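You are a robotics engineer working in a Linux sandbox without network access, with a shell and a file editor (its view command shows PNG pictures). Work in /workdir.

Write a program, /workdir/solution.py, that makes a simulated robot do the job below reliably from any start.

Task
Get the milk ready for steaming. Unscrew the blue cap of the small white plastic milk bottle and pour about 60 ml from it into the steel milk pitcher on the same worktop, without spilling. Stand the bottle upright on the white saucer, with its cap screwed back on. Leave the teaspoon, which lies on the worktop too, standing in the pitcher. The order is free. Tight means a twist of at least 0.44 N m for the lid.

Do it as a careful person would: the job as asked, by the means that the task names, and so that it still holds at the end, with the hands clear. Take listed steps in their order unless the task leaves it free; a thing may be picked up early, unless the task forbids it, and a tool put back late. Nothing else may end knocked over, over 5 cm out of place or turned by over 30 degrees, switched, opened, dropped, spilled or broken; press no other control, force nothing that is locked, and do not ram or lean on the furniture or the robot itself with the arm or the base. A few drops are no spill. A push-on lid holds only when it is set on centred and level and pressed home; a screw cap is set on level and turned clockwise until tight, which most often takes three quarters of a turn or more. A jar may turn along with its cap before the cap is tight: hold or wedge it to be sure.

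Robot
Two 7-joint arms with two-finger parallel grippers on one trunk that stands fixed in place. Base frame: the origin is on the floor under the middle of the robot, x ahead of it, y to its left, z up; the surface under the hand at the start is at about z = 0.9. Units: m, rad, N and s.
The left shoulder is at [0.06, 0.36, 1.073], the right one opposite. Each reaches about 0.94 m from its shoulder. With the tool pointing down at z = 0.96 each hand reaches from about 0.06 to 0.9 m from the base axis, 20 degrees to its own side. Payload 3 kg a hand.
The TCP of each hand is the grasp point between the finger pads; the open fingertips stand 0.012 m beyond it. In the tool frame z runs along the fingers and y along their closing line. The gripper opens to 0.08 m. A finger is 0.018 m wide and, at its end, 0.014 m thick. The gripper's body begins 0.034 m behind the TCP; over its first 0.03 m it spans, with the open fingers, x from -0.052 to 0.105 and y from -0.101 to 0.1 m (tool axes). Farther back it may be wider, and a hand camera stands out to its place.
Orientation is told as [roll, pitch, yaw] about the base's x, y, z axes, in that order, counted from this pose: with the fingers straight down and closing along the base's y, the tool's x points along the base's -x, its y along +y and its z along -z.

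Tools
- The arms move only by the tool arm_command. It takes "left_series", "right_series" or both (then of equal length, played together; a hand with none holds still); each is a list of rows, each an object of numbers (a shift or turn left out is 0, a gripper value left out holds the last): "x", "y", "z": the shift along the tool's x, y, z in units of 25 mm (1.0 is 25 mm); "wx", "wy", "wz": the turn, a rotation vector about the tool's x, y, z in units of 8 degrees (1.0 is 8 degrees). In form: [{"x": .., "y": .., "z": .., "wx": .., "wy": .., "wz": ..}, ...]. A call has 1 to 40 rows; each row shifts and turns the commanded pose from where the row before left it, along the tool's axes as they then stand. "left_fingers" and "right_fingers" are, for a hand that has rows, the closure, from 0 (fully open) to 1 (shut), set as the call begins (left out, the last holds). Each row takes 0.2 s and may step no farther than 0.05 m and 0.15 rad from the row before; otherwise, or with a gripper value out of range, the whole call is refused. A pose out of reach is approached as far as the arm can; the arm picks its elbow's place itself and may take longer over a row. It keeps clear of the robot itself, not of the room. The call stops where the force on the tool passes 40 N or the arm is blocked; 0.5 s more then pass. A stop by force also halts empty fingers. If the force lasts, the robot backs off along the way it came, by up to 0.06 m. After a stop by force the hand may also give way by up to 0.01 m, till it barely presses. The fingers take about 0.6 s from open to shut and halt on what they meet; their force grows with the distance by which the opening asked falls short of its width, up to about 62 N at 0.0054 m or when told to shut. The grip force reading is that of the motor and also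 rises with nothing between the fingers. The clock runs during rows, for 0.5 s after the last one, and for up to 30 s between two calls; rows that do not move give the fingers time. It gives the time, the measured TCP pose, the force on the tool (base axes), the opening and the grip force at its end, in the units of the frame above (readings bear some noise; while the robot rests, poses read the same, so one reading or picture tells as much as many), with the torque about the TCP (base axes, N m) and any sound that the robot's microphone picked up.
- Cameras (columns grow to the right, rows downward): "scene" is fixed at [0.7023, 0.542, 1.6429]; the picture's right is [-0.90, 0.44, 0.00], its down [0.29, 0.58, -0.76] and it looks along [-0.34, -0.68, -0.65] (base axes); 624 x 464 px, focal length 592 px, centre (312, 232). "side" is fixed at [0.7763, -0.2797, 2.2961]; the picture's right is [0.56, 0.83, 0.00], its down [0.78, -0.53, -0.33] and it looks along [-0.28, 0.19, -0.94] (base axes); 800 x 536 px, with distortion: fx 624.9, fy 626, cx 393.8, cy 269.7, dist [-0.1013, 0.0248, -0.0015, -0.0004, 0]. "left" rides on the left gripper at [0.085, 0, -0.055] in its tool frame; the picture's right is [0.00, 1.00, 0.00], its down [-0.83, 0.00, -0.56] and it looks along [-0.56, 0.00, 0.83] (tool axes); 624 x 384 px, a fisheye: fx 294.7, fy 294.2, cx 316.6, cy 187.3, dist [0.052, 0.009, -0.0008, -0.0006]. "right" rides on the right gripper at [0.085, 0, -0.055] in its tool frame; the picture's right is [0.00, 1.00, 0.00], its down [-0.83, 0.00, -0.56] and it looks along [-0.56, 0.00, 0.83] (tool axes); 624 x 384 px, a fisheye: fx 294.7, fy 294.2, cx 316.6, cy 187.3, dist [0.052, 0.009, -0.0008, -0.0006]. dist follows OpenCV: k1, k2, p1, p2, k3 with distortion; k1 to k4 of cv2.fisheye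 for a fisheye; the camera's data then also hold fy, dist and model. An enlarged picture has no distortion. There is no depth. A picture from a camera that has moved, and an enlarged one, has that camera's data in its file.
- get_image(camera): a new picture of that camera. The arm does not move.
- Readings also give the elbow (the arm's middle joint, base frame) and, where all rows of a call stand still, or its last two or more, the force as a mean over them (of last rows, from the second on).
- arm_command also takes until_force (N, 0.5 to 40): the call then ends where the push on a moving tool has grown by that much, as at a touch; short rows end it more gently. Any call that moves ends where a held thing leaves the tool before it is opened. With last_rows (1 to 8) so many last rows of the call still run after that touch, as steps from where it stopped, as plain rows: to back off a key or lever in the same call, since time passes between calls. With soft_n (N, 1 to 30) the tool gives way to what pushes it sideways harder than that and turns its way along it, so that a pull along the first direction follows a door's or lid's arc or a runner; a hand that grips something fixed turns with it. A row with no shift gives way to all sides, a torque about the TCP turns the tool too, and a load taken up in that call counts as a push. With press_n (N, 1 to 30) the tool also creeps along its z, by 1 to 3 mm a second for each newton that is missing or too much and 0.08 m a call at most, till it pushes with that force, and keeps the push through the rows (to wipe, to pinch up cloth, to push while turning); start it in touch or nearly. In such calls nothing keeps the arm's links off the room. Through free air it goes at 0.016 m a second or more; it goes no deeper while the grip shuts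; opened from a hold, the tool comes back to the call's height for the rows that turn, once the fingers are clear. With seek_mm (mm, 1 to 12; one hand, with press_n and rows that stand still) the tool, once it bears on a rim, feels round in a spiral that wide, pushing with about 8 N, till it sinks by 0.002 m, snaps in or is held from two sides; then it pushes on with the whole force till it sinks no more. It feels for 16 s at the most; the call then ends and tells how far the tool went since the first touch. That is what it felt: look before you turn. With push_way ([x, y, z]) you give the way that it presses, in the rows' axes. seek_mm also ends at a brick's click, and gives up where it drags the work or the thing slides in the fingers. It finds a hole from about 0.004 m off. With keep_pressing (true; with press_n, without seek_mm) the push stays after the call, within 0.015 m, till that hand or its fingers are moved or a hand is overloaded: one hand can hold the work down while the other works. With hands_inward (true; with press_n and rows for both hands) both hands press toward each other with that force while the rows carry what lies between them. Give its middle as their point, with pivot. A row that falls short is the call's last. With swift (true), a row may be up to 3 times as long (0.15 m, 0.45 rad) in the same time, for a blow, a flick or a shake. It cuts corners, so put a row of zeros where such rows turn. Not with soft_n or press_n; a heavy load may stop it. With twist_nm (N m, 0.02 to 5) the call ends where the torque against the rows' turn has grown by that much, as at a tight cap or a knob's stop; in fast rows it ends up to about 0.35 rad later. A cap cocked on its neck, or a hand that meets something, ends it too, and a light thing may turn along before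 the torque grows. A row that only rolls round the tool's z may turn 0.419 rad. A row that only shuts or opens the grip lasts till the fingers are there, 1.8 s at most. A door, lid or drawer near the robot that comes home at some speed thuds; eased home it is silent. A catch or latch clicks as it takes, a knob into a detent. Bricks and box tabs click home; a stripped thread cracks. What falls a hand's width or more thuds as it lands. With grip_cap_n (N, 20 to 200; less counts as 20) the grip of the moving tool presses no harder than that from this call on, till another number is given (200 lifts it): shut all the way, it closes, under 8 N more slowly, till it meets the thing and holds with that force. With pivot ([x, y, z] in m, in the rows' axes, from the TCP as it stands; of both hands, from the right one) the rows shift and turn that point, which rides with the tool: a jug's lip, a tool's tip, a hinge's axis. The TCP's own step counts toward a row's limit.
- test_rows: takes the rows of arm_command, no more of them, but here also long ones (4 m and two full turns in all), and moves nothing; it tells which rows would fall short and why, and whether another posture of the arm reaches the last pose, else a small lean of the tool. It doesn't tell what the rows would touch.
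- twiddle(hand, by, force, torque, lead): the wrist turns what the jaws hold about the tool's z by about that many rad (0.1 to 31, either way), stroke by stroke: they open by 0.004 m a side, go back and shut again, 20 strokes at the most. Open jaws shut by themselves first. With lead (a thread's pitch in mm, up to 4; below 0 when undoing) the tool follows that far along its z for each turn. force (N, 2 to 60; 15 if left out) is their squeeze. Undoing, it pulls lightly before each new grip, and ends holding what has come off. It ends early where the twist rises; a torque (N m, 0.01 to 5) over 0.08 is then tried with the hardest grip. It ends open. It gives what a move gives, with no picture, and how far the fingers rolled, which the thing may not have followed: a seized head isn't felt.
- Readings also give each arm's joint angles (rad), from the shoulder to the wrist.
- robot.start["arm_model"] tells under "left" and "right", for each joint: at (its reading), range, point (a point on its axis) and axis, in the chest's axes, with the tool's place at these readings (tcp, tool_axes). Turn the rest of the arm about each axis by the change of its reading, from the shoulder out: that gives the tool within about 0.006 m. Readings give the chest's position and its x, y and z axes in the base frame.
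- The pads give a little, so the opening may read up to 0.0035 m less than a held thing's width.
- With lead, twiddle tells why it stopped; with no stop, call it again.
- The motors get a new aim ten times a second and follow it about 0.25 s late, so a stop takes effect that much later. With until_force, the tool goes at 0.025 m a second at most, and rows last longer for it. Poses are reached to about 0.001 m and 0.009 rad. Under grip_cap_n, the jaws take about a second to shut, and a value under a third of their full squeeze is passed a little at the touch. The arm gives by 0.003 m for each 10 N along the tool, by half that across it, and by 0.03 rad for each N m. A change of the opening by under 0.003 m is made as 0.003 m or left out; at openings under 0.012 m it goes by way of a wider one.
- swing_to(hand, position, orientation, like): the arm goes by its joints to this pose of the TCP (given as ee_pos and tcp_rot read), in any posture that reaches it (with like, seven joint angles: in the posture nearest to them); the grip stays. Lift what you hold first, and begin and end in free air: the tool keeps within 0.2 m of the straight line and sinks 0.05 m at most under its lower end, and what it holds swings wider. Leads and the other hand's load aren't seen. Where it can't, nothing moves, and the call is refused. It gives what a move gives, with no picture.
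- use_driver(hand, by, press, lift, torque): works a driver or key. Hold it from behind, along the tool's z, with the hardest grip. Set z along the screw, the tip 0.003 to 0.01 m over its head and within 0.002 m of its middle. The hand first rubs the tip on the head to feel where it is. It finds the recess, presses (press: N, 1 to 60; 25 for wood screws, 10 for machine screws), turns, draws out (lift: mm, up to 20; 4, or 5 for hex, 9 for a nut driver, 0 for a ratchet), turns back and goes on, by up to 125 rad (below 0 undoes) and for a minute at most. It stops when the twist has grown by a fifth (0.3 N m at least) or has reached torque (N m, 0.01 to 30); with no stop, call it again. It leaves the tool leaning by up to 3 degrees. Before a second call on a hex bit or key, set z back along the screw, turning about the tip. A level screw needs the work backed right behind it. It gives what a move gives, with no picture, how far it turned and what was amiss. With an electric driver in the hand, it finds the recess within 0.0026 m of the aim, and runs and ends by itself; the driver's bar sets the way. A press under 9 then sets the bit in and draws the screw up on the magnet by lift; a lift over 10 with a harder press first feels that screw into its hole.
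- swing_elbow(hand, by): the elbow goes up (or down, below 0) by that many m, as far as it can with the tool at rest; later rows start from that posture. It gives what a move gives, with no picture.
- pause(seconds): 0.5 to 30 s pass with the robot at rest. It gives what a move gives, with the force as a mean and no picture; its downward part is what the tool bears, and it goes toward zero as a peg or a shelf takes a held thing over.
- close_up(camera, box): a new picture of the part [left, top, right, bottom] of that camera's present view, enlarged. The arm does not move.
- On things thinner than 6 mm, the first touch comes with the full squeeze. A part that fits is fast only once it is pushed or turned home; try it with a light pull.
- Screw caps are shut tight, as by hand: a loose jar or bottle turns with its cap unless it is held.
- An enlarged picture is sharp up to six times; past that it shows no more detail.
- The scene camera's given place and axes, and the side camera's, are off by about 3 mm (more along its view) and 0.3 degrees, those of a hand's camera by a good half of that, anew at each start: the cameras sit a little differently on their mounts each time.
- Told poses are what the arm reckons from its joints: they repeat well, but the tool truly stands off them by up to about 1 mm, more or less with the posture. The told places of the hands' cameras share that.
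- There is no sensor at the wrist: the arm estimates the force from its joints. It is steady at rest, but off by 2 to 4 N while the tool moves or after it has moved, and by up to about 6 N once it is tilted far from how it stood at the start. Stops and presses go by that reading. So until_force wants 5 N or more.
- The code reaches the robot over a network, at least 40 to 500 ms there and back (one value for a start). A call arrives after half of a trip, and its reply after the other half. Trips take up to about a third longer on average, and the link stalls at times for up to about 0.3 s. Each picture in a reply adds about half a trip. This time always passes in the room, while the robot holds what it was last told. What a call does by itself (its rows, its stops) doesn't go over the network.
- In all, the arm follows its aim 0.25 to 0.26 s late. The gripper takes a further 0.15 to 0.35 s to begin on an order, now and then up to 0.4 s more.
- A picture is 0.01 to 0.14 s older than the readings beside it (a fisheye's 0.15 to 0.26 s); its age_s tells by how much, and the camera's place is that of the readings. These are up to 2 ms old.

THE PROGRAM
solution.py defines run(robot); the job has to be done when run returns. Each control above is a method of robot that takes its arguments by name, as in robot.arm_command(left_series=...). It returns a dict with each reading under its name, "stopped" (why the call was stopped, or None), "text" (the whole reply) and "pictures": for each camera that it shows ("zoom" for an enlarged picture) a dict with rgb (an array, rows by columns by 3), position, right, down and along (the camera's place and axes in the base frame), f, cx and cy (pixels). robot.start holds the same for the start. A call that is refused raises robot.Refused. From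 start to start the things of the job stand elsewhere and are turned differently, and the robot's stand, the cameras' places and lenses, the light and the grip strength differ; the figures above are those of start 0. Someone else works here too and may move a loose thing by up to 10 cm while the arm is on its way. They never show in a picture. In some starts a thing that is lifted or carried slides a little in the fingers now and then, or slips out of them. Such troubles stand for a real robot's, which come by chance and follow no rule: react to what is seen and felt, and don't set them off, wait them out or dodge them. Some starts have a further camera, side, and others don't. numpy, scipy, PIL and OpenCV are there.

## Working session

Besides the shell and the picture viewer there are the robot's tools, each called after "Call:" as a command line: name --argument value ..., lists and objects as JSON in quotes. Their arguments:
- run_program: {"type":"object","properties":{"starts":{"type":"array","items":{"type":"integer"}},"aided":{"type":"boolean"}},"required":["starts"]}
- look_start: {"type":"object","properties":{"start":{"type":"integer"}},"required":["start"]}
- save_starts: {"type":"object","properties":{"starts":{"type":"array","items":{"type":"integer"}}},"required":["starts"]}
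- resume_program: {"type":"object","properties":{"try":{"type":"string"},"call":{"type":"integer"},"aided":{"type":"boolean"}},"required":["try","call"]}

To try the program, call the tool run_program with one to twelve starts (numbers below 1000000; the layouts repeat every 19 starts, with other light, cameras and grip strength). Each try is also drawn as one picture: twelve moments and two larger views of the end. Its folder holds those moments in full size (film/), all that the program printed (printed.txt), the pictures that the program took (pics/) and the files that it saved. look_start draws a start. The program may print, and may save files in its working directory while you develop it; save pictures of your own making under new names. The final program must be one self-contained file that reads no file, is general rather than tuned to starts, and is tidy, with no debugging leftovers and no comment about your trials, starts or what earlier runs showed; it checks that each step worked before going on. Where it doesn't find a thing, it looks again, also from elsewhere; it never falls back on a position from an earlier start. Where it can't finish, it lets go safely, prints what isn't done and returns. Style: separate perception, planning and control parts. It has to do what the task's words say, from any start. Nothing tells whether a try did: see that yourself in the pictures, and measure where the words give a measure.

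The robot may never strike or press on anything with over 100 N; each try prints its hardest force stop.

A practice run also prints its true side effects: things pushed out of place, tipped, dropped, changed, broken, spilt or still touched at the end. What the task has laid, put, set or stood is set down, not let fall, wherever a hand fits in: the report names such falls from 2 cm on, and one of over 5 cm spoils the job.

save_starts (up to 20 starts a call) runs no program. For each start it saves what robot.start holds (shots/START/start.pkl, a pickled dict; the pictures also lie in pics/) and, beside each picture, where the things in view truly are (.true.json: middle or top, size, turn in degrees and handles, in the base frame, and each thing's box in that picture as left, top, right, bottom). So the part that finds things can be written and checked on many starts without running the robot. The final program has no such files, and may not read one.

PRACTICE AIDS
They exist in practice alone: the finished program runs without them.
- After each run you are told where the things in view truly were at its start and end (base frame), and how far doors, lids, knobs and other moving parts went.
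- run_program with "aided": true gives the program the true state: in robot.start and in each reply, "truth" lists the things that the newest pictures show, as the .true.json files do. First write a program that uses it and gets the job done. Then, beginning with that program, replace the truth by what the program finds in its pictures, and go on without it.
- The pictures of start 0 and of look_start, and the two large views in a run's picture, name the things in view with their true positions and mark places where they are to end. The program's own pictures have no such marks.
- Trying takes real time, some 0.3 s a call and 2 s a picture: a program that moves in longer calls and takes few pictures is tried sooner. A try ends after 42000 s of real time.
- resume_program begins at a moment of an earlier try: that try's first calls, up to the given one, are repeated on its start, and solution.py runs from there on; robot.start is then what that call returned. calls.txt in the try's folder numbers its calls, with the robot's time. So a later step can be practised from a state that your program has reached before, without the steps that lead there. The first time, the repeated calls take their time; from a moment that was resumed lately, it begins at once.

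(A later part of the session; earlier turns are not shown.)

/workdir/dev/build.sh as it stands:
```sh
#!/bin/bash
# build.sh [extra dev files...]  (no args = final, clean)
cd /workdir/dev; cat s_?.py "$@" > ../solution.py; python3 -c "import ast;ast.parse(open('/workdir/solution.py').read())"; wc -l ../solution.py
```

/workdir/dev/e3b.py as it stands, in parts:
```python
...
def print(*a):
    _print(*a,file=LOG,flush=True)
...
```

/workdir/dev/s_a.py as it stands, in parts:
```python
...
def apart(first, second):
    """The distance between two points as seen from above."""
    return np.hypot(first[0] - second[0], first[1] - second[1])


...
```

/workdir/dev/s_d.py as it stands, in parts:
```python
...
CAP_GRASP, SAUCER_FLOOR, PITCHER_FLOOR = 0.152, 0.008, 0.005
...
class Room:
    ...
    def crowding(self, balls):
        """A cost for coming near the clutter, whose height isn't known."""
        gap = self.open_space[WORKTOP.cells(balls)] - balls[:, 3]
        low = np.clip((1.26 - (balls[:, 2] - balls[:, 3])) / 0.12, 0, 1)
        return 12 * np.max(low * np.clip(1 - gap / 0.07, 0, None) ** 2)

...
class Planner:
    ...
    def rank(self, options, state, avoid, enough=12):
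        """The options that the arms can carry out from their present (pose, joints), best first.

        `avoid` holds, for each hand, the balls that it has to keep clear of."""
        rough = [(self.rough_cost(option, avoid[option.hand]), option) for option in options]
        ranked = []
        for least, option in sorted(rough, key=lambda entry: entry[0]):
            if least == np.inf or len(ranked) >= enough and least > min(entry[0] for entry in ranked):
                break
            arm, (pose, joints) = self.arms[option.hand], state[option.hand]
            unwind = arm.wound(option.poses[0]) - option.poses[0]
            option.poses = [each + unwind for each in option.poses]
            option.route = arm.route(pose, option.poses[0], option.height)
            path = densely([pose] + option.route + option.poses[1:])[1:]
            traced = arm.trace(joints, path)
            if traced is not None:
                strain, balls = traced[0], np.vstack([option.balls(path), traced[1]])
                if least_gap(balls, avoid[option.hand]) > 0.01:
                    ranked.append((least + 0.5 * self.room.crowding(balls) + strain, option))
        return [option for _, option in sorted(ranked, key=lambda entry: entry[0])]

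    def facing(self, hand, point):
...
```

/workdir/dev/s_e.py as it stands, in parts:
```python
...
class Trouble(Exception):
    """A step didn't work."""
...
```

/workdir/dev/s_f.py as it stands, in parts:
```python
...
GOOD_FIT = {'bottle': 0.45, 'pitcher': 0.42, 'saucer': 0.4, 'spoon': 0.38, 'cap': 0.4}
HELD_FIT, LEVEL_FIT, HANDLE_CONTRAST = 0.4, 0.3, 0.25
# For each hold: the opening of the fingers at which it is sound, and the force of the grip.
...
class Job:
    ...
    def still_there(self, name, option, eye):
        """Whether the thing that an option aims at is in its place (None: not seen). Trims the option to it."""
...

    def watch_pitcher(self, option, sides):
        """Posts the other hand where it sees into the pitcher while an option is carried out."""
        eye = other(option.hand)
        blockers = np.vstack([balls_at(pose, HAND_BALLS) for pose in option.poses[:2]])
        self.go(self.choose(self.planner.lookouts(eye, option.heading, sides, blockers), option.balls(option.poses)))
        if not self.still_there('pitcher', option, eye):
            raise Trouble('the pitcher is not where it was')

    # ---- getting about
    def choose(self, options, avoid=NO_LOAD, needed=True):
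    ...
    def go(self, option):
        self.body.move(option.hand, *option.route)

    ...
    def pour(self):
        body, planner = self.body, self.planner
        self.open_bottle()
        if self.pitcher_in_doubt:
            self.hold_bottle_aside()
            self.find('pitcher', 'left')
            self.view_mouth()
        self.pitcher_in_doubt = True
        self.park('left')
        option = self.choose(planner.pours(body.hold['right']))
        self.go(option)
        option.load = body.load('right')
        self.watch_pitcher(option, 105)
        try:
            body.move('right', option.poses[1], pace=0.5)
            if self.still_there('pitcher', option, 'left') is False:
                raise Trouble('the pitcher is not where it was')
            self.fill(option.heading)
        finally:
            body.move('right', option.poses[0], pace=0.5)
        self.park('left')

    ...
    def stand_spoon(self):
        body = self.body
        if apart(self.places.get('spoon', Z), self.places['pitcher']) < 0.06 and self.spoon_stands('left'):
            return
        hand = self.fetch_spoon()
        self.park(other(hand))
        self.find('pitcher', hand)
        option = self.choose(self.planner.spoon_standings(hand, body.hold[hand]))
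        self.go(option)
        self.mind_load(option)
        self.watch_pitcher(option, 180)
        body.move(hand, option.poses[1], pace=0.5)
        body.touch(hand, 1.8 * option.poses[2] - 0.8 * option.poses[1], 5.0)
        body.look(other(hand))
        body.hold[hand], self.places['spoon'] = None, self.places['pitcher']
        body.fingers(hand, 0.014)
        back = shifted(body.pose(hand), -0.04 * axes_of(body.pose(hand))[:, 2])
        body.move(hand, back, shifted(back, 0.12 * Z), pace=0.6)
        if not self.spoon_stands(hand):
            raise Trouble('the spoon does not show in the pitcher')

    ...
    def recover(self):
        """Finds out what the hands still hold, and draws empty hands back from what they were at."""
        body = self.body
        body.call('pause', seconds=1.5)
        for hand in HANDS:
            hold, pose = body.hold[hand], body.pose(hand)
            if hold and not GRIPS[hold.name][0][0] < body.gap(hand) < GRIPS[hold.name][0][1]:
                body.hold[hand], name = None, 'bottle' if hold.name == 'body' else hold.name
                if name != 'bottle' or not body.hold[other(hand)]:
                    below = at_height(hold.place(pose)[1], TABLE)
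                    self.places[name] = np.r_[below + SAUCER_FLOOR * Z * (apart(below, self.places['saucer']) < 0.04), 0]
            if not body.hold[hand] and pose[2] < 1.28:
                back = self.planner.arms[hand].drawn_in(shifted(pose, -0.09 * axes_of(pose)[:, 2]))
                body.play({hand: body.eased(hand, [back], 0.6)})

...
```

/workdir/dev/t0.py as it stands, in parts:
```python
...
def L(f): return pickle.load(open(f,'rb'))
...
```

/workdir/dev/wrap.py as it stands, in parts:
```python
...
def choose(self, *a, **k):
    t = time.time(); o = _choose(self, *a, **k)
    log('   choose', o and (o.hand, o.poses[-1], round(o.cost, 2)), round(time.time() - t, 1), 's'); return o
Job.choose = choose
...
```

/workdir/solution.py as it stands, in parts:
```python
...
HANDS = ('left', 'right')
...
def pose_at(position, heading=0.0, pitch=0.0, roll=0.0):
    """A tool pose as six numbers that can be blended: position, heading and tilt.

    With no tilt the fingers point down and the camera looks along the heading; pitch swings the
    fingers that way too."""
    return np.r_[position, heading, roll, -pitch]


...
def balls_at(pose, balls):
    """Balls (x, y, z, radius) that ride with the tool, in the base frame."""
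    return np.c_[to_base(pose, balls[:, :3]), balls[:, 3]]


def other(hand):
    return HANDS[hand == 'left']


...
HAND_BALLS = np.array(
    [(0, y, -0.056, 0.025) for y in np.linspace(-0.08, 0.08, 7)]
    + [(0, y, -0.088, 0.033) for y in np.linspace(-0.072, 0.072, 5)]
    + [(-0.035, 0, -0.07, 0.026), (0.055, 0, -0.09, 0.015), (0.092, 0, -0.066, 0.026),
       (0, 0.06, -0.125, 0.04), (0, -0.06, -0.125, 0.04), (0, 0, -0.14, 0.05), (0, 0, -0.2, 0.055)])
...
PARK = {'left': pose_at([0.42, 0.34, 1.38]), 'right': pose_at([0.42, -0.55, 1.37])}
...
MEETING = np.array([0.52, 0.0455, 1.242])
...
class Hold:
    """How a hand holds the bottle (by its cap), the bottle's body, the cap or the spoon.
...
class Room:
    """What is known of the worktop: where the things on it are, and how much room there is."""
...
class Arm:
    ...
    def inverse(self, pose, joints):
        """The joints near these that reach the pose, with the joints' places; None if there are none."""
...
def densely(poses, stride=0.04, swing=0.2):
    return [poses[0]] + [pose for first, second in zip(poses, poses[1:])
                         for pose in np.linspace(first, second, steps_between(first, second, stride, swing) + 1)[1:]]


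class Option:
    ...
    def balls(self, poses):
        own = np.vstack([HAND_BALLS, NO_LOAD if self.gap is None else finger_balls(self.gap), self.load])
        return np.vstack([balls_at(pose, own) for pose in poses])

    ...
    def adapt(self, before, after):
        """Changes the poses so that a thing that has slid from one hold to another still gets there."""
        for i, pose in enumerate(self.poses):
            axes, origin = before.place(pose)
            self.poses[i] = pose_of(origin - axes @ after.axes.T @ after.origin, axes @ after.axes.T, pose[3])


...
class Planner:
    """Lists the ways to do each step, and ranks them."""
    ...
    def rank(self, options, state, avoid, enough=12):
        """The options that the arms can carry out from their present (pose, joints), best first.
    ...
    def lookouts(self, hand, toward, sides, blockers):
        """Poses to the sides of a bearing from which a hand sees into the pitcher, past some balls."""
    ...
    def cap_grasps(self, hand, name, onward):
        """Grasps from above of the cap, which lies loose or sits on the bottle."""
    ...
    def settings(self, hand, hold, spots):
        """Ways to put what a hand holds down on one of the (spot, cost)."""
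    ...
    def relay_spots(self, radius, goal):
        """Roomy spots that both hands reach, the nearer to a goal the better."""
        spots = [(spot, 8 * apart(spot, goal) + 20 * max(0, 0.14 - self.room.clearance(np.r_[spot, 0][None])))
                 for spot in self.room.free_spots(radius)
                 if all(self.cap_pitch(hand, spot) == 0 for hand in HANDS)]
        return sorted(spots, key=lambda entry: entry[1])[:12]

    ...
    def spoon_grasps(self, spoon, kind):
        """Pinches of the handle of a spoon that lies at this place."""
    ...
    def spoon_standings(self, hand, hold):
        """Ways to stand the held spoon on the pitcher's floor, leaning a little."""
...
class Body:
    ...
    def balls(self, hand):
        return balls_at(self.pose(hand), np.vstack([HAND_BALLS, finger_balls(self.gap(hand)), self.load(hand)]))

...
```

```bash
cd /workdir/dev; sed -i 's/HELD_FIT, LEVEL_FIT, HANDLE_CONTRAST = 0.4, 0.3, 0.25/HELD_FIT, LEVEL_FIT, HANDLE_CONTRAST = 0.4, 0.15, 0.25/' s_f.py; cat > names.py <<'E'
import ast,builtins,sys
src=open('/workdir/solution.py').read(); t=ast.parse(src)
defined=set(dir(builtins))
for n in ast.walk(t):
    if isinstance(n,(ast.FunctionDef,ast.ClassDef)): defined.add(n.name)
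    if isinstance(n,ast.Name) and isinstance(n.ctx,ast.Store): defined.add(n.id)
    if isinstance(n,ast.arg): defined.add(n.arg)
    if isinstance(n,ast.alias): defined.add((n.asname or n.name).split('.')[0])
    if isinstance(n,ast.ExceptHandler) and n.name: defined.add(n.name)
print('undefined',{n.id for n in ast.walk(t) if isinstance(n,ast.Name) and n.id not in defined})
attrs={n.attr for n in ast.walk(t) if isinstance(n,ast.Attribute)}|{n.id for n in ast.walk(t) if isinstance(n,ast.Name) and isinstance(n.ctx,ast.Load)}
print('unused',[n.name for n in ast.walk(t) if isinstance(n,ast.FunctionDef) and n.name not in attrs],[x.id for n in t.body if isinstance(n,ast.Assign) for x in ast.walk(n) if isinstance(x,ast.Name) and isinstance(x.ctx,ast.Store) and x.id not in attrs])
meths={n.name for n in ast.walk(t) if isinstance(n,ast.FunctionDef)}|{n.attr for n in ast.walk(t) if isinstance(n,ast.Attribute) and isinstance(n.ctx,ast.Store)}
print('self?',{n.attr for n in ast.walk(t) if isinstance(n,ast.Attribute) and isinstance(n.value,ast.Name) and n.value.id in('self','body','planner','job') and n.attr not in meths})
print('long',[i+1 for i,l in enumerate(src.split('\n')) if len(l)>120])
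E
./build.sh; python3 names.py; cat > t26.py <<'E'
from t0 import *
# dry planning checks
for run in ('009_start54','014_start55'):
    R=L(f'/workdir/runs/{run}/room.pkl'); pl=Planner(R['start']); P=dict(R['places']); pl.room=Room(P,R['bare'],R['open']); st=R['start']
    def stt(**kw):
        out={}
        for h in HANDS:
            p0=pose_at(st[h+'_ee_pos']); q=np.array(st[h+'_joint angles']); g=kw.get(h,PARK[h])
            for p in densely([p0,g]): q=pl.arms[h].inverse(p,q)[0]
            out[h]=(g,q)
        return out
    S=stt(); av={h:balls_at(PARK[other(h)],HAND_BALLS) for h in HANDS}
    def show(tag,opts,S=S):
        t=time.time(); r=pl.rank(opts,S,av); print(tag,len(r),[(o.hand,o.poses[-1],round(o.cost,1)) for o in r[:2]],round(time.time()-t,1)); return r
    show('cap',pl.cap_grasps('left','bottle',[MEETING*[1,1,0]+.9*Z]))
    P['bottle']=P['saucer']+[0,0,.008,0]
    show('stand',pl.spoon_grasps(P['spoon'],'stand')); r=show('carry',pl.spoon_grasps(P['spoon'],'carry')); sp=P.pop('spoon')
    r=show('set',pl.settings(r[0].hand,r[0].hold,pl.relay_spots(.1,[.55,0]))); print(r[0].place)
    r=show('stand',pl.spoon_grasps(r[0].place,'stand')); r=show('standing',pl.spoon_standings(r[0].hand,r[0].hold)); o=r[0]
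    av[other(o.hand)]=o.balls(o.poses)
    show('look',pl.lookouts(other(o.hand),o.heading,180,np.vstack([balls_at(p,HAND_BALLS) for p in o.poses[:2]])))
    o.adapt(Hold('spoon',o.poses[0],np.eye(3),o.poses[0][:3]),Hold('spoon',o.poses[0],np.eye(3),o.poses[0][:3]+.002*X)); print(o.poses[-1])
E
python3 t26.py
```

```text
1608 ../solution.py
undefined set()
unused ['run', '__init__', '__init__', '__init__', '__init__', '__init__', '__init__', '__init__', '__init__', '__init__', '__init__'] ['X']
self? {'__dict__'}
long [1561]
cap 8 [('left', array([ 0.55, -0.09,  1.05, -0.74,  0.  ,  0.  ]), np.float64(0.0)), ('left', array([ 0.55, -0.09,  1.05, -0.31,  0.  ,  0.  ]), np.float64(0.4))] 0.1
stand 0 [] 0.1
carry 12 [('left', array([ 0.89,  0.07,  0.92, -3.4 ,  0.  ,  0.52]), np.float64(1.2)), ('left', array([ 0.89,  0.07,  0.92, -3.4 ,  0.17,  0.52]), np.float64(2.2))] 1.3
set 12 [('left', array([ 0.51, -0.05,  0.92, -0.74,  0.  ,  0.52]), np.float64(0.8)), ('left', array([ 0.51, -0.05,  0.92, -0.74,  0.  ,  0.52]), np.float64(0.8))] 1.1
[ 0.5  -0.04  0.9   5.55]
stand 12 [('right', array([ 0.48, -0.02,  0.92,  2.4 ,  0.  ,  0.61]), np.float64(0.3)), ('right', array([ 0.48, -0.02,  0.92,  2.4 ,  0.  ,  0.49]), np.float64(0.6))] 0.2
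standing 12 [('right', array([ 0.42,  0.2 ,  1.01,  0.99, -0.  , -0.8 ]), np.float64(0.0)), ('right', array([ 0.42,  0.2 ,  1.01,  0.64,  0.  , -0.8 ]), np.float64(0.1))] 0.2
look 12 [('left', array([ 0.41,  0.3 ,  1.19, -1.36,  0.  , -0.28]), np.float64(5.5)), ('left', array([ 0.53,  0.23,  1.19, -2.93,  0.  , -0.28]), np.float64(5.5))] 0.1
[ 0.42  0.2   1.01  0.99  0.   -0.8 ]
cap 8 [('left', array([ 0.52, -0.08,  1.05, -0.77,  0.  ,  0.  ]), np.float64(0.0)), ('left', array([ 0.52, -0.08,  1.05, -0.33,  0.  ,  0.  ]), np.float64(0.4))] 0.1
stand 12 [('left', array([ 0.57,  0.11,  0.92, -1.51,  0.  ,  0.61]), np.float64(0.3)), ('left', array([ 0.57,  0.11,  0.92, -1.51,  0.  ,  0.73]), np.float64(0.6))] 0.2
carry 12 [('left', array([ 0.56,  0.13,  0.92, -1.51,  0.  ,  0.52]), np.float64(1.3)), ('right', array([ 0.57,  0.13,  0.91,  1.28,  0.  , -0.26]), np.float64(3.5))] 1.0
set 12 [('left', array([ 0.55, -0.01,  0.92, -0.64, -0.  ,  0.52]), np.float64(0.6)), ('left', array([ 0.56, -0.  ,  0.92, -0.12, -0.  ,  0.52]), np.float64(0.7))] 1.1
[0.54 0.   0.9  2.5 ]
stand 12 [('left', array([ 0.56, -0.02,  0.92, -0.64,  0.  ,  0.49]), np.float64(0.6)), ('right', array([ 0.56, -0.02,  0.92, -0.64,  0.  ,  0.49]), np.float64(0.6))] 0.1
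standing 8 [('left', array([ 0.64,  0.19,  1.  , -0.64,  0.  , -0.93]), np.float64(0.1)), ('left', array([ 0.65,  0.19,  1.  , -2.73,  0.  , -0.93]), np.float64(0.7))] 0.2
look 2 [('right', array([ 0.66,  0.09,  1.19,  1.72,  0.  , -0.28]), np.float64(5.5)), ('right', array([ 0.63,  0.09,  1.19,  1.46,  0.  , -0.28]), np.float64(5.3))] 0.0
[ 0.64  0.19  1.   -0.64 -0.   -0.93]
```

```bash
cd /workdir/dev; python3 - <<'E'
def sub(f,a,b,n=1):
    s=open(f).read(); assert s.count(a)>=1,(f,a); open(f,'w').write(s.replace(a,b) if n==0 else s.replace(a,b,n))
sub('s_d.py',"""                    ranked.append((least + 0.5 * self.room.crowding(balls) + strain, option))
        return [option for _, option in sorted(ranked, key=lambda entry: entry[0])]
""","""                    option.cost = least + 0.5 * self.room.crowding(balls) + strain
                    ranked.append(option)
        return sorted(ranked, key=lambda option: option.cost)
""")
sub('s_d.py',"least > min(entry[0] for entry in ranked)","least > min(each.cost for each in ranked)")
sub('s_f.py',"""    def watch_pitcher(self, option, sides):""","""    def watch_pitcher(self, option, sides, needed):""")
sub('s_f.py',"""        self.go(self.choose(self.planner.lookouts(eye, option.heading, sides, blockers), option.balls(option.poses)))
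        if not self.still_there('pitcher', option, eye):
            raise Trouble('the pitcher is not where it was')
""","""        lookouts = self.planner.lookouts(eye, option.heading, sides, blockers)
        lookout = self.choose(lookouts, option.balls(option.poses), needed)
        if needed or lookout and lookout.cost < 9:
            self.go(lookout)
            if not self.still_there('pitcher', option, eye):
                raise Trouble('the pitcher is not where it was')
""")
sub('s_f.py',"self.watch_pitcher(option, 105)","self.watch_pitcher(option, 105, needed=True)")
sub('s_f.py',"self.watch_pitcher(option, 180)","self.watch_pitcher(option, 180, needed=False)")
sub('s_f.py',"""                    self.places[name] = np.r_[below + SAUCER_FLOOR * Z * (apart(below, self.places['saucer']) < 0.04), 0]
""","""                    on_saucer = apart(below, self.places['saucer']) < 0.04
                    self.places[name] = np.r_[below + SAUCER_FLOOR * Z * on_saucer, 0]
""")
sub('wrap.py',"round(o.cost, 2))","float(round(o.cost, 2)))")
E
./build.sh wrap.py
```

```text
1701 ../solution.py
```

Call:
run_program --starts '[38,39,40,41,44,45,46,49,52,54,55,56]' --aided true

```text
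start 38: the program ran to its end; ended at 452 s after 207 calls; force stops 0; side effects: none; picture: runs/016_start38/film.png
truly, at the start (base frame, m): milk bottle middle [0.46, -0.156, 0.976], turned -157.0 degrees; milk pitcher middle [0.346, -0.008, 0.948], turned -156.0 degrees; saucer middle [0.659, -0.163, 0.909], turned 23.0 degrees; teaspoon middle [0.736, -0.018, 0.907], turned -20.0 degrees; steam wand middle [0.471, 0.325, 1.104], turned to 42.0 degrees (shut 0.0, open 65.0); lid middle [0.46, -0.156, 1.048], turned -157.0 degrees; power button middle [0.495, 0.405, 1.164], slid to -0.0 (shut 0.0, open 0.002); espresso button middle [0.521, 0.417, 1.164], slid to -0.0 (shut 0.0, open 0.002); long coffee button middle [0.546, 0.429, 1.164], slid to -0.0 (shut 0.0, open 0.002); steam dial middle [0.537, 0.415, 1.123], turned to 0.0 degrees (shut 0.0, open -60.0); chocolate syrup lid middle [0.288, -0.534, 1.104], turned to 163.0 degrees (shut 0.0, open 165.0); rinse button middle [0.571, 0.441, 1.164], slid to -0.0 (shut 0.0, open 0.002); stemmed glass middle [0.355, -0.465, 0.981], turned 90.0 degrees; syrup cap middle [0.353, -0.669, 1.202], turned 130.0 degrees; shot glass middle [0.511, -0.509, 0.934], turned 20.0 degrees
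truly, at the end (base frame, m): milk bottle middle [0.415, 0.121, 0.976], turned -139.0 degrees; milk pitcher middle [0.346, -0.008, 0.948], turned -156.0 degrees; saucer middle [0.659, -0.163, 0.909], turned 23.0 degrees; teaspoon middle [0.736, -0.018, 0.907], turned -20.0 degrees; syrup cap middle [0.353, -0.669, 1.202], turned 130.0 degrees; power button middle [0.495, 0.405, 1.164], slid to -0.0 (shut 0.0, open 0.002); espresso button middle [0.521, 0.417, 1.164], slid to -0.0 (shut 0.0, open 0.002); long coffee button middle [0.546, 0.429, 1.164], slid to -0.0 (shut 0.0, open 0.002); steam wand middle [0.471, 0.325, 1.104], turned to 42.0 degrees (shut 0.0, open 65.0); rinse button middle [0.571, 0.441, 1.164], slid to -0.0 (shut 0.0, open 0.002); steam dial middle [0.537, 0.415, 1.123], turned to 0.0 degrees (shut 0.0, open -60.0); chocolate syrup lid middle [0.288, -0.534, 1.104], turned to 163.0 degrees (shut 0.0, open 165.0); hopper lid middle [0.46, 0.606, 1.222], turned 25.0 degrees; syrup bottle middle [0.353, -0.669, 1.054], turned 130.0 degrees; coffee machine middle [0.478, 0.543, 1.063], turned 25.0 degrees; chocolate syrup bottle middle [0.307, -0.573, 1.003], turned 116.0 degrees
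truly, parts that move: steam wand turns from 0 (shut) to 65 (open) degrees: 42 at the start, 42 to 42 on the way, 42 at the end; power button slides from 0 (shut) to 2 (open) mm: -0 at the start, -0 to -0 on the way, -0 at the end; espresso button slides from 0 (shut) to 2 (open) mm: -0 at the start, -0 to -0 on the way, -0 at the end; long coffee button slides from 0 (shut) to 2 (open) mm: -0 at the start, -0 to -0 on the way, -0 at the end; steam dial turns from 0 (shut) to -60 (open) degrees: 0 at the start, 0 to 0 on the way, 0 at the end; chocolate syrup lid turns from 0 (shut) to 165 (open) degrees: 163 at the start, 163 to 163 on the way, 163 at the end; rinse button slides from 0 (shut) to 2 (open) mm: -0 at the start, -0 to -0 on the way, -0 at the end
Trouble: the pitcher is not where it was
Trouble: the mouth of the bottle or the cap is not to be seen
Trouble: the mouth of the bottle or the cap is not to be seen
Trouble: the mouth of the bottle or the cap is not to be seen
Trouble: the mouth of the bottle or the cap is not to be seen
Trouble: the right hand did not get where it was sent (it fell short)
Not done: screwing the cap back on, standing the bottle on the saucer, standing the spoon in the pitcher

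start 39: the program ran to its end; ended at 491 s after 456 calls; force stops 0; side effects: milk tipped; picture: runs/016_start39/film.png
truly, at the start (base frame, m): milk bottle middle [0.479, -0.151, 0.976], turned -143.0 degrees; milk pitcher middle [0.376, 0.01, 0.948], turned 15.0 degrees; saucer middle [0.683, -0.219, 0.909], turned 91.0 degrees; teaspoon middle [0.548, 0.069, 0.907], turned 97.0 degrees; lid middle [0.479, -0.151, 1.048], turned -143.0 degrees; steam wand middle [0.521, 0.375, 1.104], turned to 42.0 degrees (shut 0.0, open 65.0); power button middle [0.545, 0.455, 1.164], slid to -0.0 (shut 0.0, open 0.002); espresso button middle [0.571, 0.467, 1.164], slid to -0.0 (shut 0.0, open 0.002); long coffee button middle [0.596, 0.479, 1.164], slid to -0.0 (shut 0.0, open 0.002); steam dial middle [0.587, 0.465, 1.123], turned to 0.0 degrees (shut 0.0, open -60.0); rinse button middle [0.621, 0.491, 1.164], slid to -0.0 (shut 0.0, open 0.002); chocolate syrup lid middle [0.338, -0.484, 1.104], turned to 163.0 degrees (shut 0.0, open 165.0); stemmed glass middle [0.405, -0.415, 0.981], turned 90.0 degrees; shot glass middle [0.561, -0.459, 0.934], turned 20.0 degrees; syrup cap middle [0.403, -0.619, 1.202], turned 130.0 degrees; shot glass middle [0.513, -0.53, 0.934], turned 130.0 degrees
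truly, at the end (base frame, m): milk bottle middle [0.425, -0.094, 0.936], turned -128.0 degrees; milk pitcher middle [0.377, 0.018, 0.948], turned 20.0 degrees; saucer middle [0.683, -0.219, 0.909], turned 91.0 degrees; teaspoon middle [0.548, 0.069, 0.907], turned 97.0 degrees; syrup cap middle [0.403, -0.619, 1.202], turned 130.0 degrees; chocolate syrup lid middle [0.338, -0.484, 1.104], turned to 163.0 degrees (shut 0.0, open 165.0); steam wand middle [0.521, 0.375, 1.104], turned to 42.0 degrees (shut 0.0, open 65.0); hopper lid middle [0.51, 0.656, 1.222], turned 25.0 degrees; syrup bottle middle [0.403, -0.619, 1.054], turned 130.0 degrees; chocolate syrup bottle middle [0.357, -0.523, 1.003], turned 116.0 degrees; stemmed glass middle [0.405, -0.415, 0.981], turned 90.0 degrees; coffee bean bag middle [0.527, -0.715, 1.002]; coffee machine middle [0.528, 0.593, 1.063], turned 25.0 degrees; water tank middle [0.464, 0.555, 1.0], turned 25.0 degrees
truly, parts that move: steam wand turns from 0 (shut) to 65 (open) degrees: 42 at the start, 42 to 42 on the way, 42 at the end; power button slides from 0 (shut) to 2 (open) mm: -0 at the start, -0 to -0 on the way, -0 at the end; espresso button slides from 0 (shut) to 2 (open) mm: -0 at the start, -0 to -0 on the way, -0 at the end; long coffee button slides from 0 (shut) to 2 (open) mm: -0 at the start, -0 to -0 on the way, -0 at the end; steam dial turns from 0 (shut) to -60 (open) degrees: 0 at the start, 0 to 0 on the way, 0 at the end; rinse button slides from 0 (shut) to 2 (open) mm: -0 at the start, -0 to -0 on the way, -0 at the end; chocolate syrup lid turns from 0 (shut) to 165 (open) degrees: 163 at the start, 163 to 163 on the way, 163 at the end
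Trouble: the right hand did not get where it was sent (stopped in row 7 (right hand): the held thing left the tool; the commanded pose is now the measured one)
Trouble: the bottle is not to be seen
Trouble: the bottle is not to be seen
Trouble: the bottle is not to be seen
Not done: standing the bottle on the saucer, standing the spoon in the pitcher

start 40: the program ran to its end; ended at 558 s after 502 calls; force stops 0; side effects: milk tipped; milk/cap was dropped, not set down; milk was dropped, not set down; picture: runs/016_start40/film.png
truly, at the start (base frame, m): milk bottle middle [0.404, -0.239, 0.976], turned 164.0 degrees; milk pitcher middle [0.447, 0.121, 0.948], turned -36.0 degrees; saucer middle [0.719, -0.112, 0.909], turned 5.0 degrees; teaspoon middle [0.568, 0.13, 0.907], turned -85.0 degrees; chocolate syrup lid middle [0.338, -0.484, 1.104], turned to 163.0 degrees (shut 0.0, open 165.0); lid middle [0.404, -0.239, 1.048], turned 164.0 degrees; syrup cap middle [0.403, -0.619, 1.202], turned 130.0 degrees; stemmed glass middle [0.405, -0.415, 0.981], turned 90.0 degrees; shot glass middle [0.561, -0.459, 0.934], turned 20.0 degrees; steam wand middle [0.521, 0.375, 1.104], turned to 42.0 degrees (shut 0.0, open 65.0); shot glass middle [0.513, -0.53, 0.934], turned 130.0 degrees; chocolate syrup bottle middle [0.357, -0.523, 1.003], turned 116.0 degrees; syrup bottle middle [0.403, -0.619, 1.054], turned 130.0 degrees; power button middle [0.545, 0.455, 1.164], slid to -0.0 (shut 0.0, open 0.002); sprinkle dish middle [0.538, -0.612, 0.923], turned 90.0 degrees; espresso button middle [0.571, 0.467, 1.164], slid to -0.0 (shut 0.0, open 0.002)
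truly, at the end (base frame, m): milk bottle middle [0.443, -0.289, 0.936], turned 144.0 degrees; milk pitcher middle [0.447, 0.121, 0.948], turned -36.0 degrees; saucer middle [0.719, -0.112, 0.909], turned 5.0 degrees; teaspoon middle [0.568, 0.13, 0.907], turned -85.0 degrees; syrup cap middle [0.403, -0.619, 1.202], turned 130.0 degrees; power button middle [0.545, 0.455, 1.164], slid to -0.0 (shut 0.0, open 0.002); chocolate syrup lid middle [0.338, -0.484, 1.104], turned to 163.0 degrees (shut 0.0, open 165.0); espresso button middle [0.571, 0.467, 1.164], slid to -0.0 (shut 0.0, open 0.002); steam wand middle [0.521, 0.375, 1.104], turned to 42.0 degrees (shut 0.0, open 65.0); long coffee button middle [0.596, 0.479, 1.164], slid to -0.0 (shut 0.0, open 0.002); steam dial middle [0.587, 0.465, 1.123], turned to 0.0 degrees (shut 0.0, open -60.0); syrup bottle middle [0.403, -0.619, 1.054], turned 130.0 degrees; chocolate syrup bottle middle [0.357, -0.523, 1.003], turned 116.0 degrees; stemmed glass middle [0.405, -0.415, 0.981], turned 90.0 degrees; coffee bean bag middle [0.527, -0.715, 1.002]; coffee machine middle [0.528, 0.593, 1.063], turned 25.0 degrees
truly, parts that move: chocolate syrup lid turns from 0 (shut) to 165 (open) degrees: 163 at the start, 163 to 163 on the way, 163 at the end; steam wand turns from 0 (shut) to 65 (open) degrees: 42 at the start, 42 to 42 on the way, 42 at the end; power button slides from 0 (shut) to 2 (open) mm: -0 at the start, -0 to -0 on the way, -0 at the end; espresso button slides from 0 (shut) to 2 (open) mm: -0 at the start, -0 to -0 on the way, -0 at the end; long coffee button slides from 0 (shut) to 2 (open) mm: -0 at the start, -0 to -0 on the way, -0 at the end; steam dial turns from 0 (shut) to -60 (open)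 degrees: 0 at the start, 0 to 0 on the way, 0 at the end; rinse button slides from 0 (shut) to 2 (open) mm: -0 at the start, -0 to -0 on the way, -0 at the end; top island drawer slides from 0 (shut) to 420 (open) mm: 0 at the start, 0 to 0 on the way, 0 at the end
Trouble: the bottle is not to be seen
Trouble: the bottle is not to be seen
Trouble: the bottle is not to be seen
Trouble: the bottle is not to be seen
Not done: standing the bottle on the saucer, standing the spoon in the pitcher

start 41: the program ran to its end; ended at 270 s after 139 calls; force stops 0; side effects: syrup bottle is still touched; chocolate bottle is still touched; milk is still touched; picture: runs/016_start41/film.png
truly, at the start (base frame, m): milk bottle middle [0.431, -0.113, 0.976], turned 63.0 degrees; milk pitcher middle [0.437, 0.116, 0.948], turned -119.0 degrees; saucer middle [0.604, -0.162, 0.909], turned 42.0 degrees; teaspoon middle [0.633, 0.054, 0.907], turned 141.0 degrees; lid middle [0.431, -0.113, 1.048], turned 63.0 degrees; steam wand middle [0.471, 0.375, 1.104], turned to 42.0 degrees (shut 0.0, open 65.0); chocolate syrup lid middle [0.288, -0.484, 1.104], turned to 163.0 degrees (shut 0.0, open 165.0); stemmed glass middle [0.355, -0.415, 0.981], turned 90.0 degrees; power button middle [0.495, 0.455, 1.164], slid to -0.0 (shut 0.0, open 0.002); espresso button middle [0.521, 0.467, 1.164], slid to -0.0 (shut 0.0, open 0.002); long coffee button middle [0.546, 0.479, 1.164], slid to -0.0 (shut 0.0, open 0.002); steam dial middle [0.537, 0.465, 1.123], turned to 0.0 degrees (shut 0.0, open -60.0); rinse button middle [0.572, 0.49, 1.164], slid to -0.0 (shut 0.0, open 0.002); syrup cap middle [0.353, -0.619, 1.202], turned 130.0 degrees; shot glass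 middle [0.511, -0.459, 0.934], turned 20.0 degrees; chocolate syrup bottle middle [0.307, -0.523, 1.003], turned 116.0 degrees
truly, at the end (base frame, m): milk bottle middle [0.518, 0.048, 1.152], turned 16.0 degrees; milk pitcher middle [0.437, 0.116, 0.948], turned -119.0 degrees; saucer middle [0.604, -0.162, 0.909], turned 42.0 degrees; teaspoon middle [0.633, 0.054, 0.907], turned 141.0 degrees; lid middle [0.419, -0.078, 0.908], turned -102.0 degrees; steam wand middle [0.471, 0.375, 1.104], turned to 42.0 degrees (shut 0.0, open 65.0); power button middle [0.495, 0.455, 1.164], slid to -0.0 (shut 0.0, open 0.002); steam dial middle [0.537, 0.465, 1.123], turned to 0.0 degrees (shut 0.0, open -60.0); espresso button middle [0.521, 0.467, 1.164], slid to -0.0 (shut 0.0, open 0.002); long coffee button middle [0.546, 0.479, 1.164], slid to -0.0 (shut 0.0, open 0.002); drip grid middle [0.556, 0.423, 0.932], turned 25.0 degrees
truly, parts that move: steam wand turns from 0 (shut) to 65 (open) degrees: 42 at the start, 42 to 42 on the way, 42 at the end; chocolate syrup lid turns from 0 (shut) to 165 (open) degrees: 163 at the start, 163 to 163 on the way, 163 at the end; power button slides from 0 (shut) to 2 (open) mm: -0 at the start, -0 to -0 on the way, -0 at the end; espresso button slides from 0 (shut) to 2 (open) mm: -0 at the start, -0 to -0 on the way, -0 at the end; long coffee button slides from 0 (shut) to 2 (open) mm: -0 at the start, -0 to -0 on the way, -0 at the end; steam dial turns from 0 (shut) to -60 (open) degrees: 0 at the start, 0 to 0 on the way, 0 at the end; rinse button slides from 0 (shut) to 2 (open) mm: -0 at the start, -0 to -0 on the way, -0 at the end; top island drawer slides from 0 (shut) to 420 (open) mm: 0 at the start, 0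 to 0 on the way, 0 at the end
Trouble: the right hand did not get where it was sent (stopped in row 16 (right hand): the arm was blocked (forearm on something outside); the commanded pose is now the measured one)
Trouble: the right hand did not get where it was sent (stopped in row 2 (right hand): the arm was blocked (forearm on something outside); the commanded pose is now the measured one)
Trouble: the right hand did not get where it was sent (stopped in row 3 (right hand): the arm was blocked (forearm on something outside); the commanded pose is now the measured one)
Trouble: the right hand did not get where it was sent (stopped in row 2 (right hand): the arm was blocked (forearm on something outside); the commanded pose is now the measured one)
Trouble: the right hand did not get where it was sent (stopped in row 7 (right hand): the arm was blocked (forearm on something outside); the commanded pose is now the measured one)
Trouble: the right hand did not get where it was sent (stopped in row 2 (right hand): the arm was blocked (forearm on something outside); the commanded pose is now the measured one)
Trouble: the right hand did not get where it was sent (stopped in row 1 (right hand): the arm was blocked (forearm on something outside); the commanded pose is now the measured one)
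Trouble: the left hand did not get where it was sent (stopped in row 13 (right hand): the arm was blocked (forearm on something outside); the commanded pose is now the measured one)
Not done: screwing the cap back on, standing the bottle on the saucer, standing the spoon in the pitcher, getting the hands clear

start 44: the program ran to its end; ended at 423 s after 221 calls; force stops 0; side effects: none; picture: runs/016_start44/film.png
truly, at the start (base frame, m): milk bottle middle [0.394, -0.188, 0.976], turned -82.0 degrees; milk pitcher middle [0.634, 0.166, 0.948], turned 93.0 degrees; saucer middle [0.622, -0.284, 0.909], turned -43.0 degrees; teaspoon middle [0.472, 0.037, 0.907], turned -4.0 degrees; lid middle [0.394, -0.188, 1.048], turned -82.0 degrees; steam wand middle [0.471, 0.375, 1.104], turned to 42.0 degrees (shut 0.0, open 65.0); power button middle [0.495, 0.455, 1.164], slid to -0.0 (shut 0.0, open 0.002); espresso button middle [0.521, 0.467, 1.164], slid to -0.0 (shut 0.0, open 0.002); long coffee button middle [0.546, 0.479, 1.164], slid to -0.0 (shut 0.0, open 0.002); steam dial middle [0.537, 0.465, 1.123], turned to 0.0 degrees (shut 0.0, open -60.0); rinse button middle [0.572, 0.49, 1.164], slid to -0.0 (shut 0.0, open 0.002); chocolate syrup lid middle [0.288, -0.484, 1.104], turned to 163.0 degrees (shut 0.0, open 165.0); stemmed glass middle [0.355, -0.415, 0.981], turned 90.0 degrees; syrup cap middle [0.353, -0.619, 1.202], turned 130.0 degrees
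truly, at the end (base frame, m): milk bottle middle [0.622, -0.284, 0.987], turned -81.0 degrees; milk pitcher middle [0.63, 0.164, 0.948], turned 94.0 degrees; saucer middle [0.622, -0.284, 0.909], turned -42.0 degrees; teaspoon middle [0.64, 0.185, 0.968], turned -157.0 degrees; syrup cap middle [0.353, -0.619, 1.202], turned 130.0 degrees; power button middle [0.495, 0.455, 1.164], slid to -0.0 (shut 0.0, open 0.002); espresso button middle [0.521, 0.467, 1.164], slid to -0.0 (shut 0.0, open 0.002); steam wand middle [0.471, 0.375, 1.104], turned to 42.0 degrees (shut 0.0, open 65.0); long coffee button middle [0.546, 0.479, 1.164], slid to -0.0 (shut 0.0, open 0.002); rinse button middle [0.572, 0.49, 1.164], slid to -0.0 (shut 0.0, open 0.002); chocolate syrup lid middle [0.288, -0.484, 1.104], turned to 163.0 degrees (shut 0.0, open 165.0); steam dial middle [0.537, 0.465, 1.123], turned to 0.0 degrees (shut 0.0, open -60.0); hopper lid middle [0.46, 0.656, 1.222], turned 25.0 degrees; syrup bottle middle [0.353, -0.619, 1.054], turned 130.0 degrees; chocolate syrup bottle middle [0.307, -0.523, 1.003], turned 116.0 degrees; coffee bean bag middle [0.477, -0.715, 1.002]
truly, parts that move: steam wand turns from 0 (shut) to 65 (open) degrees: 42 at the start, 42 to 42 on the way, 42 at the end; power button slides from 0 (shut) to 2 (open) mm: -0 at the start, -0 to -0 on the way, -0 at the end; espresso button slides from 0 (shut) to 2 (open) mm: -0 at the start, -0 to -0 on the way, -0 at the end; long coffee button slides from 0 (shut) to 2 (open) mm: -0 at the start, -0 to -0 on the way, -0 at the end; steam dial turns from 0 (shut) to -60 (open) degrees: 0 at the start, 0 to 0 on the way, 0 at the end; rinse button slides from 0 (shut) to 2 (open) mm: -0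 at the start, -0 to -0 on the way, -0 at the end; chocolate syrup lid turns from 0 (shut) to 165 (open) degrees: 163 at the start, 163 to 163 on the way, 163 at the end
Trouble: the right hand did not get where it was sent (stopped in row 5 (right hand): the held thing left the tool; the commanded pose is now the measured one)

start 45: the program ran to its end; ended at 397 s after 205 calls; force stops 0; side effects: none; picture: runs/016_start45/film.png
truly, at the start (base frame, m): milk bottle middle [0.46, -0.177, 0.976], turned -138.0 degrees; milk pitcher middle [0.581, 0.135, 0.948], turned 29.0 degrees; saucer middle [0.77, -0.132, 0.909], turned -69.0 degrees; teaspoon middle [0.892, 0.211, 0.907], turned 70.0 degrees; chocolate syrup lid middle [0.388, -0.434, 1.104], turned to 163.0 degrees (shut 0.0, open 165.0); syrup cap middle [0.453, -0.569, 1.202], turned 130.0 degrees; lid middle [0.46, -0.177, 1.048], turned -138.0 degrees; stemmed glass middle [0.455, -0.365, 0.981], turned 90.0 degrees; shot glass middle [0.611, -0.409, 0.934], turned 20.0 degrees; chocolate syrup bottle middle [0.407, -0.473, 1.003], turned 116.0 degrees; shot glass middle [0.563, -0.48, 0.934], turned 130.0 degrees; syrup bottle middle [0.453, -0.569, 1.054], turned 130.0 degrees; steam wand middle [0.571, 0.425, 1.104], turned to 42.0 degrees (shut 0.0, open 65.0); power button middle [0.595, 0.505, 1.164], slid to -0.0 (shut 0.0, open 0.002); sprinkle dish middle [0.588, -0.562, 0.923], turned 90.0 degrees; coffee bean bag middle [0.577, -0.665, 1.002]
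truly, at the end (base frame, m): milk bottle middle [0.77, -0.132, 0.987], turned -135.0 degrees; milk pitcher middle [0.581, 0.135, 0.948], turned 29.0 degrees; saucer middle [0.77, -0.132, 0.909], turned -69.0 degrees; teaspoon middle [0.603, 0.14, 0.966], turned 158.0 degrees; syrup cap middle [0.453, -0.569, 1.202], turned 130.0 degrees; chocolate syrup lid middle [0.388, -0.434, 1.104], turned to 163.0 degrees (shut 0.0, open 165.0); power button middle [0.595, 0.505, 1.164], slid to -0.0 (shut 0.0, open 0.002); steam wand middle [0.571, 0.425, 1.104], turned to 42.0 degrees (shut 0.0, open 65.0); espresso button middle [0.621, 0.517, 1.164], slid to -0.0 (shut 0.0, open 0.002); syrup bottle middle [0.453, -0.569, 1.054], turned 130.0 degrees; long coffee button middle [0.646, 0.529, 1.164], slid to -0.0 (shut 0.0, open 0.002); steam dial middle [0.637, 0.515, 1.123], turned to 0.0 degrees (shut 0.0, open -60.0); rinse button middle [0.672, 0.54, 1.164], slid to -0.0 (shut 0.0, open 0.002); chocolate syrup bottle middle [0.407, -0.473, 1.003], turned 116.0 degrees; coffee bean bag middle [0.577, -0.665, 1.002]; hopper lid middle [0.56, 0.706, 1.222], turned 25.0 degrees
truly, parts that move: chocolate syrup lid turns from 0 (shut) to 165 (open) degrees: 163 at the start, 163 to 163 on the way, 163 at the end; steam wand turns from 0 (shut) to 65 (open) degrees: 42 at the start, 42 to 42 on the way, 42 at the end; power button slides from 0 (shut) to 2 (open) mm: -0 at the start, -0 to -0 on the way, -0 at the end; espresso button slides from 0 (shut) to 2 (open) mm: -0 at the start, -0 to -0 on the way, -0 at the end; steam dial turns from 0 (shut) to -60 (open) degrees: 0 at the start, 0 to 0 on the way, 0 at the end; long coffee button slides from 0 (shut) to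 2 (open) mm: -0 at the start, -0 to -0 on the way, -0 at the end; rinse button slides from 0 (shut) to 2 (open) mm: -0 at the start, -0 to -0 on the way, -0 at the end

start 46: the program ran to its end; ended at 514 s after 339 calls; force stops 0; side effects: none; picture: runs/016_start46/film.png
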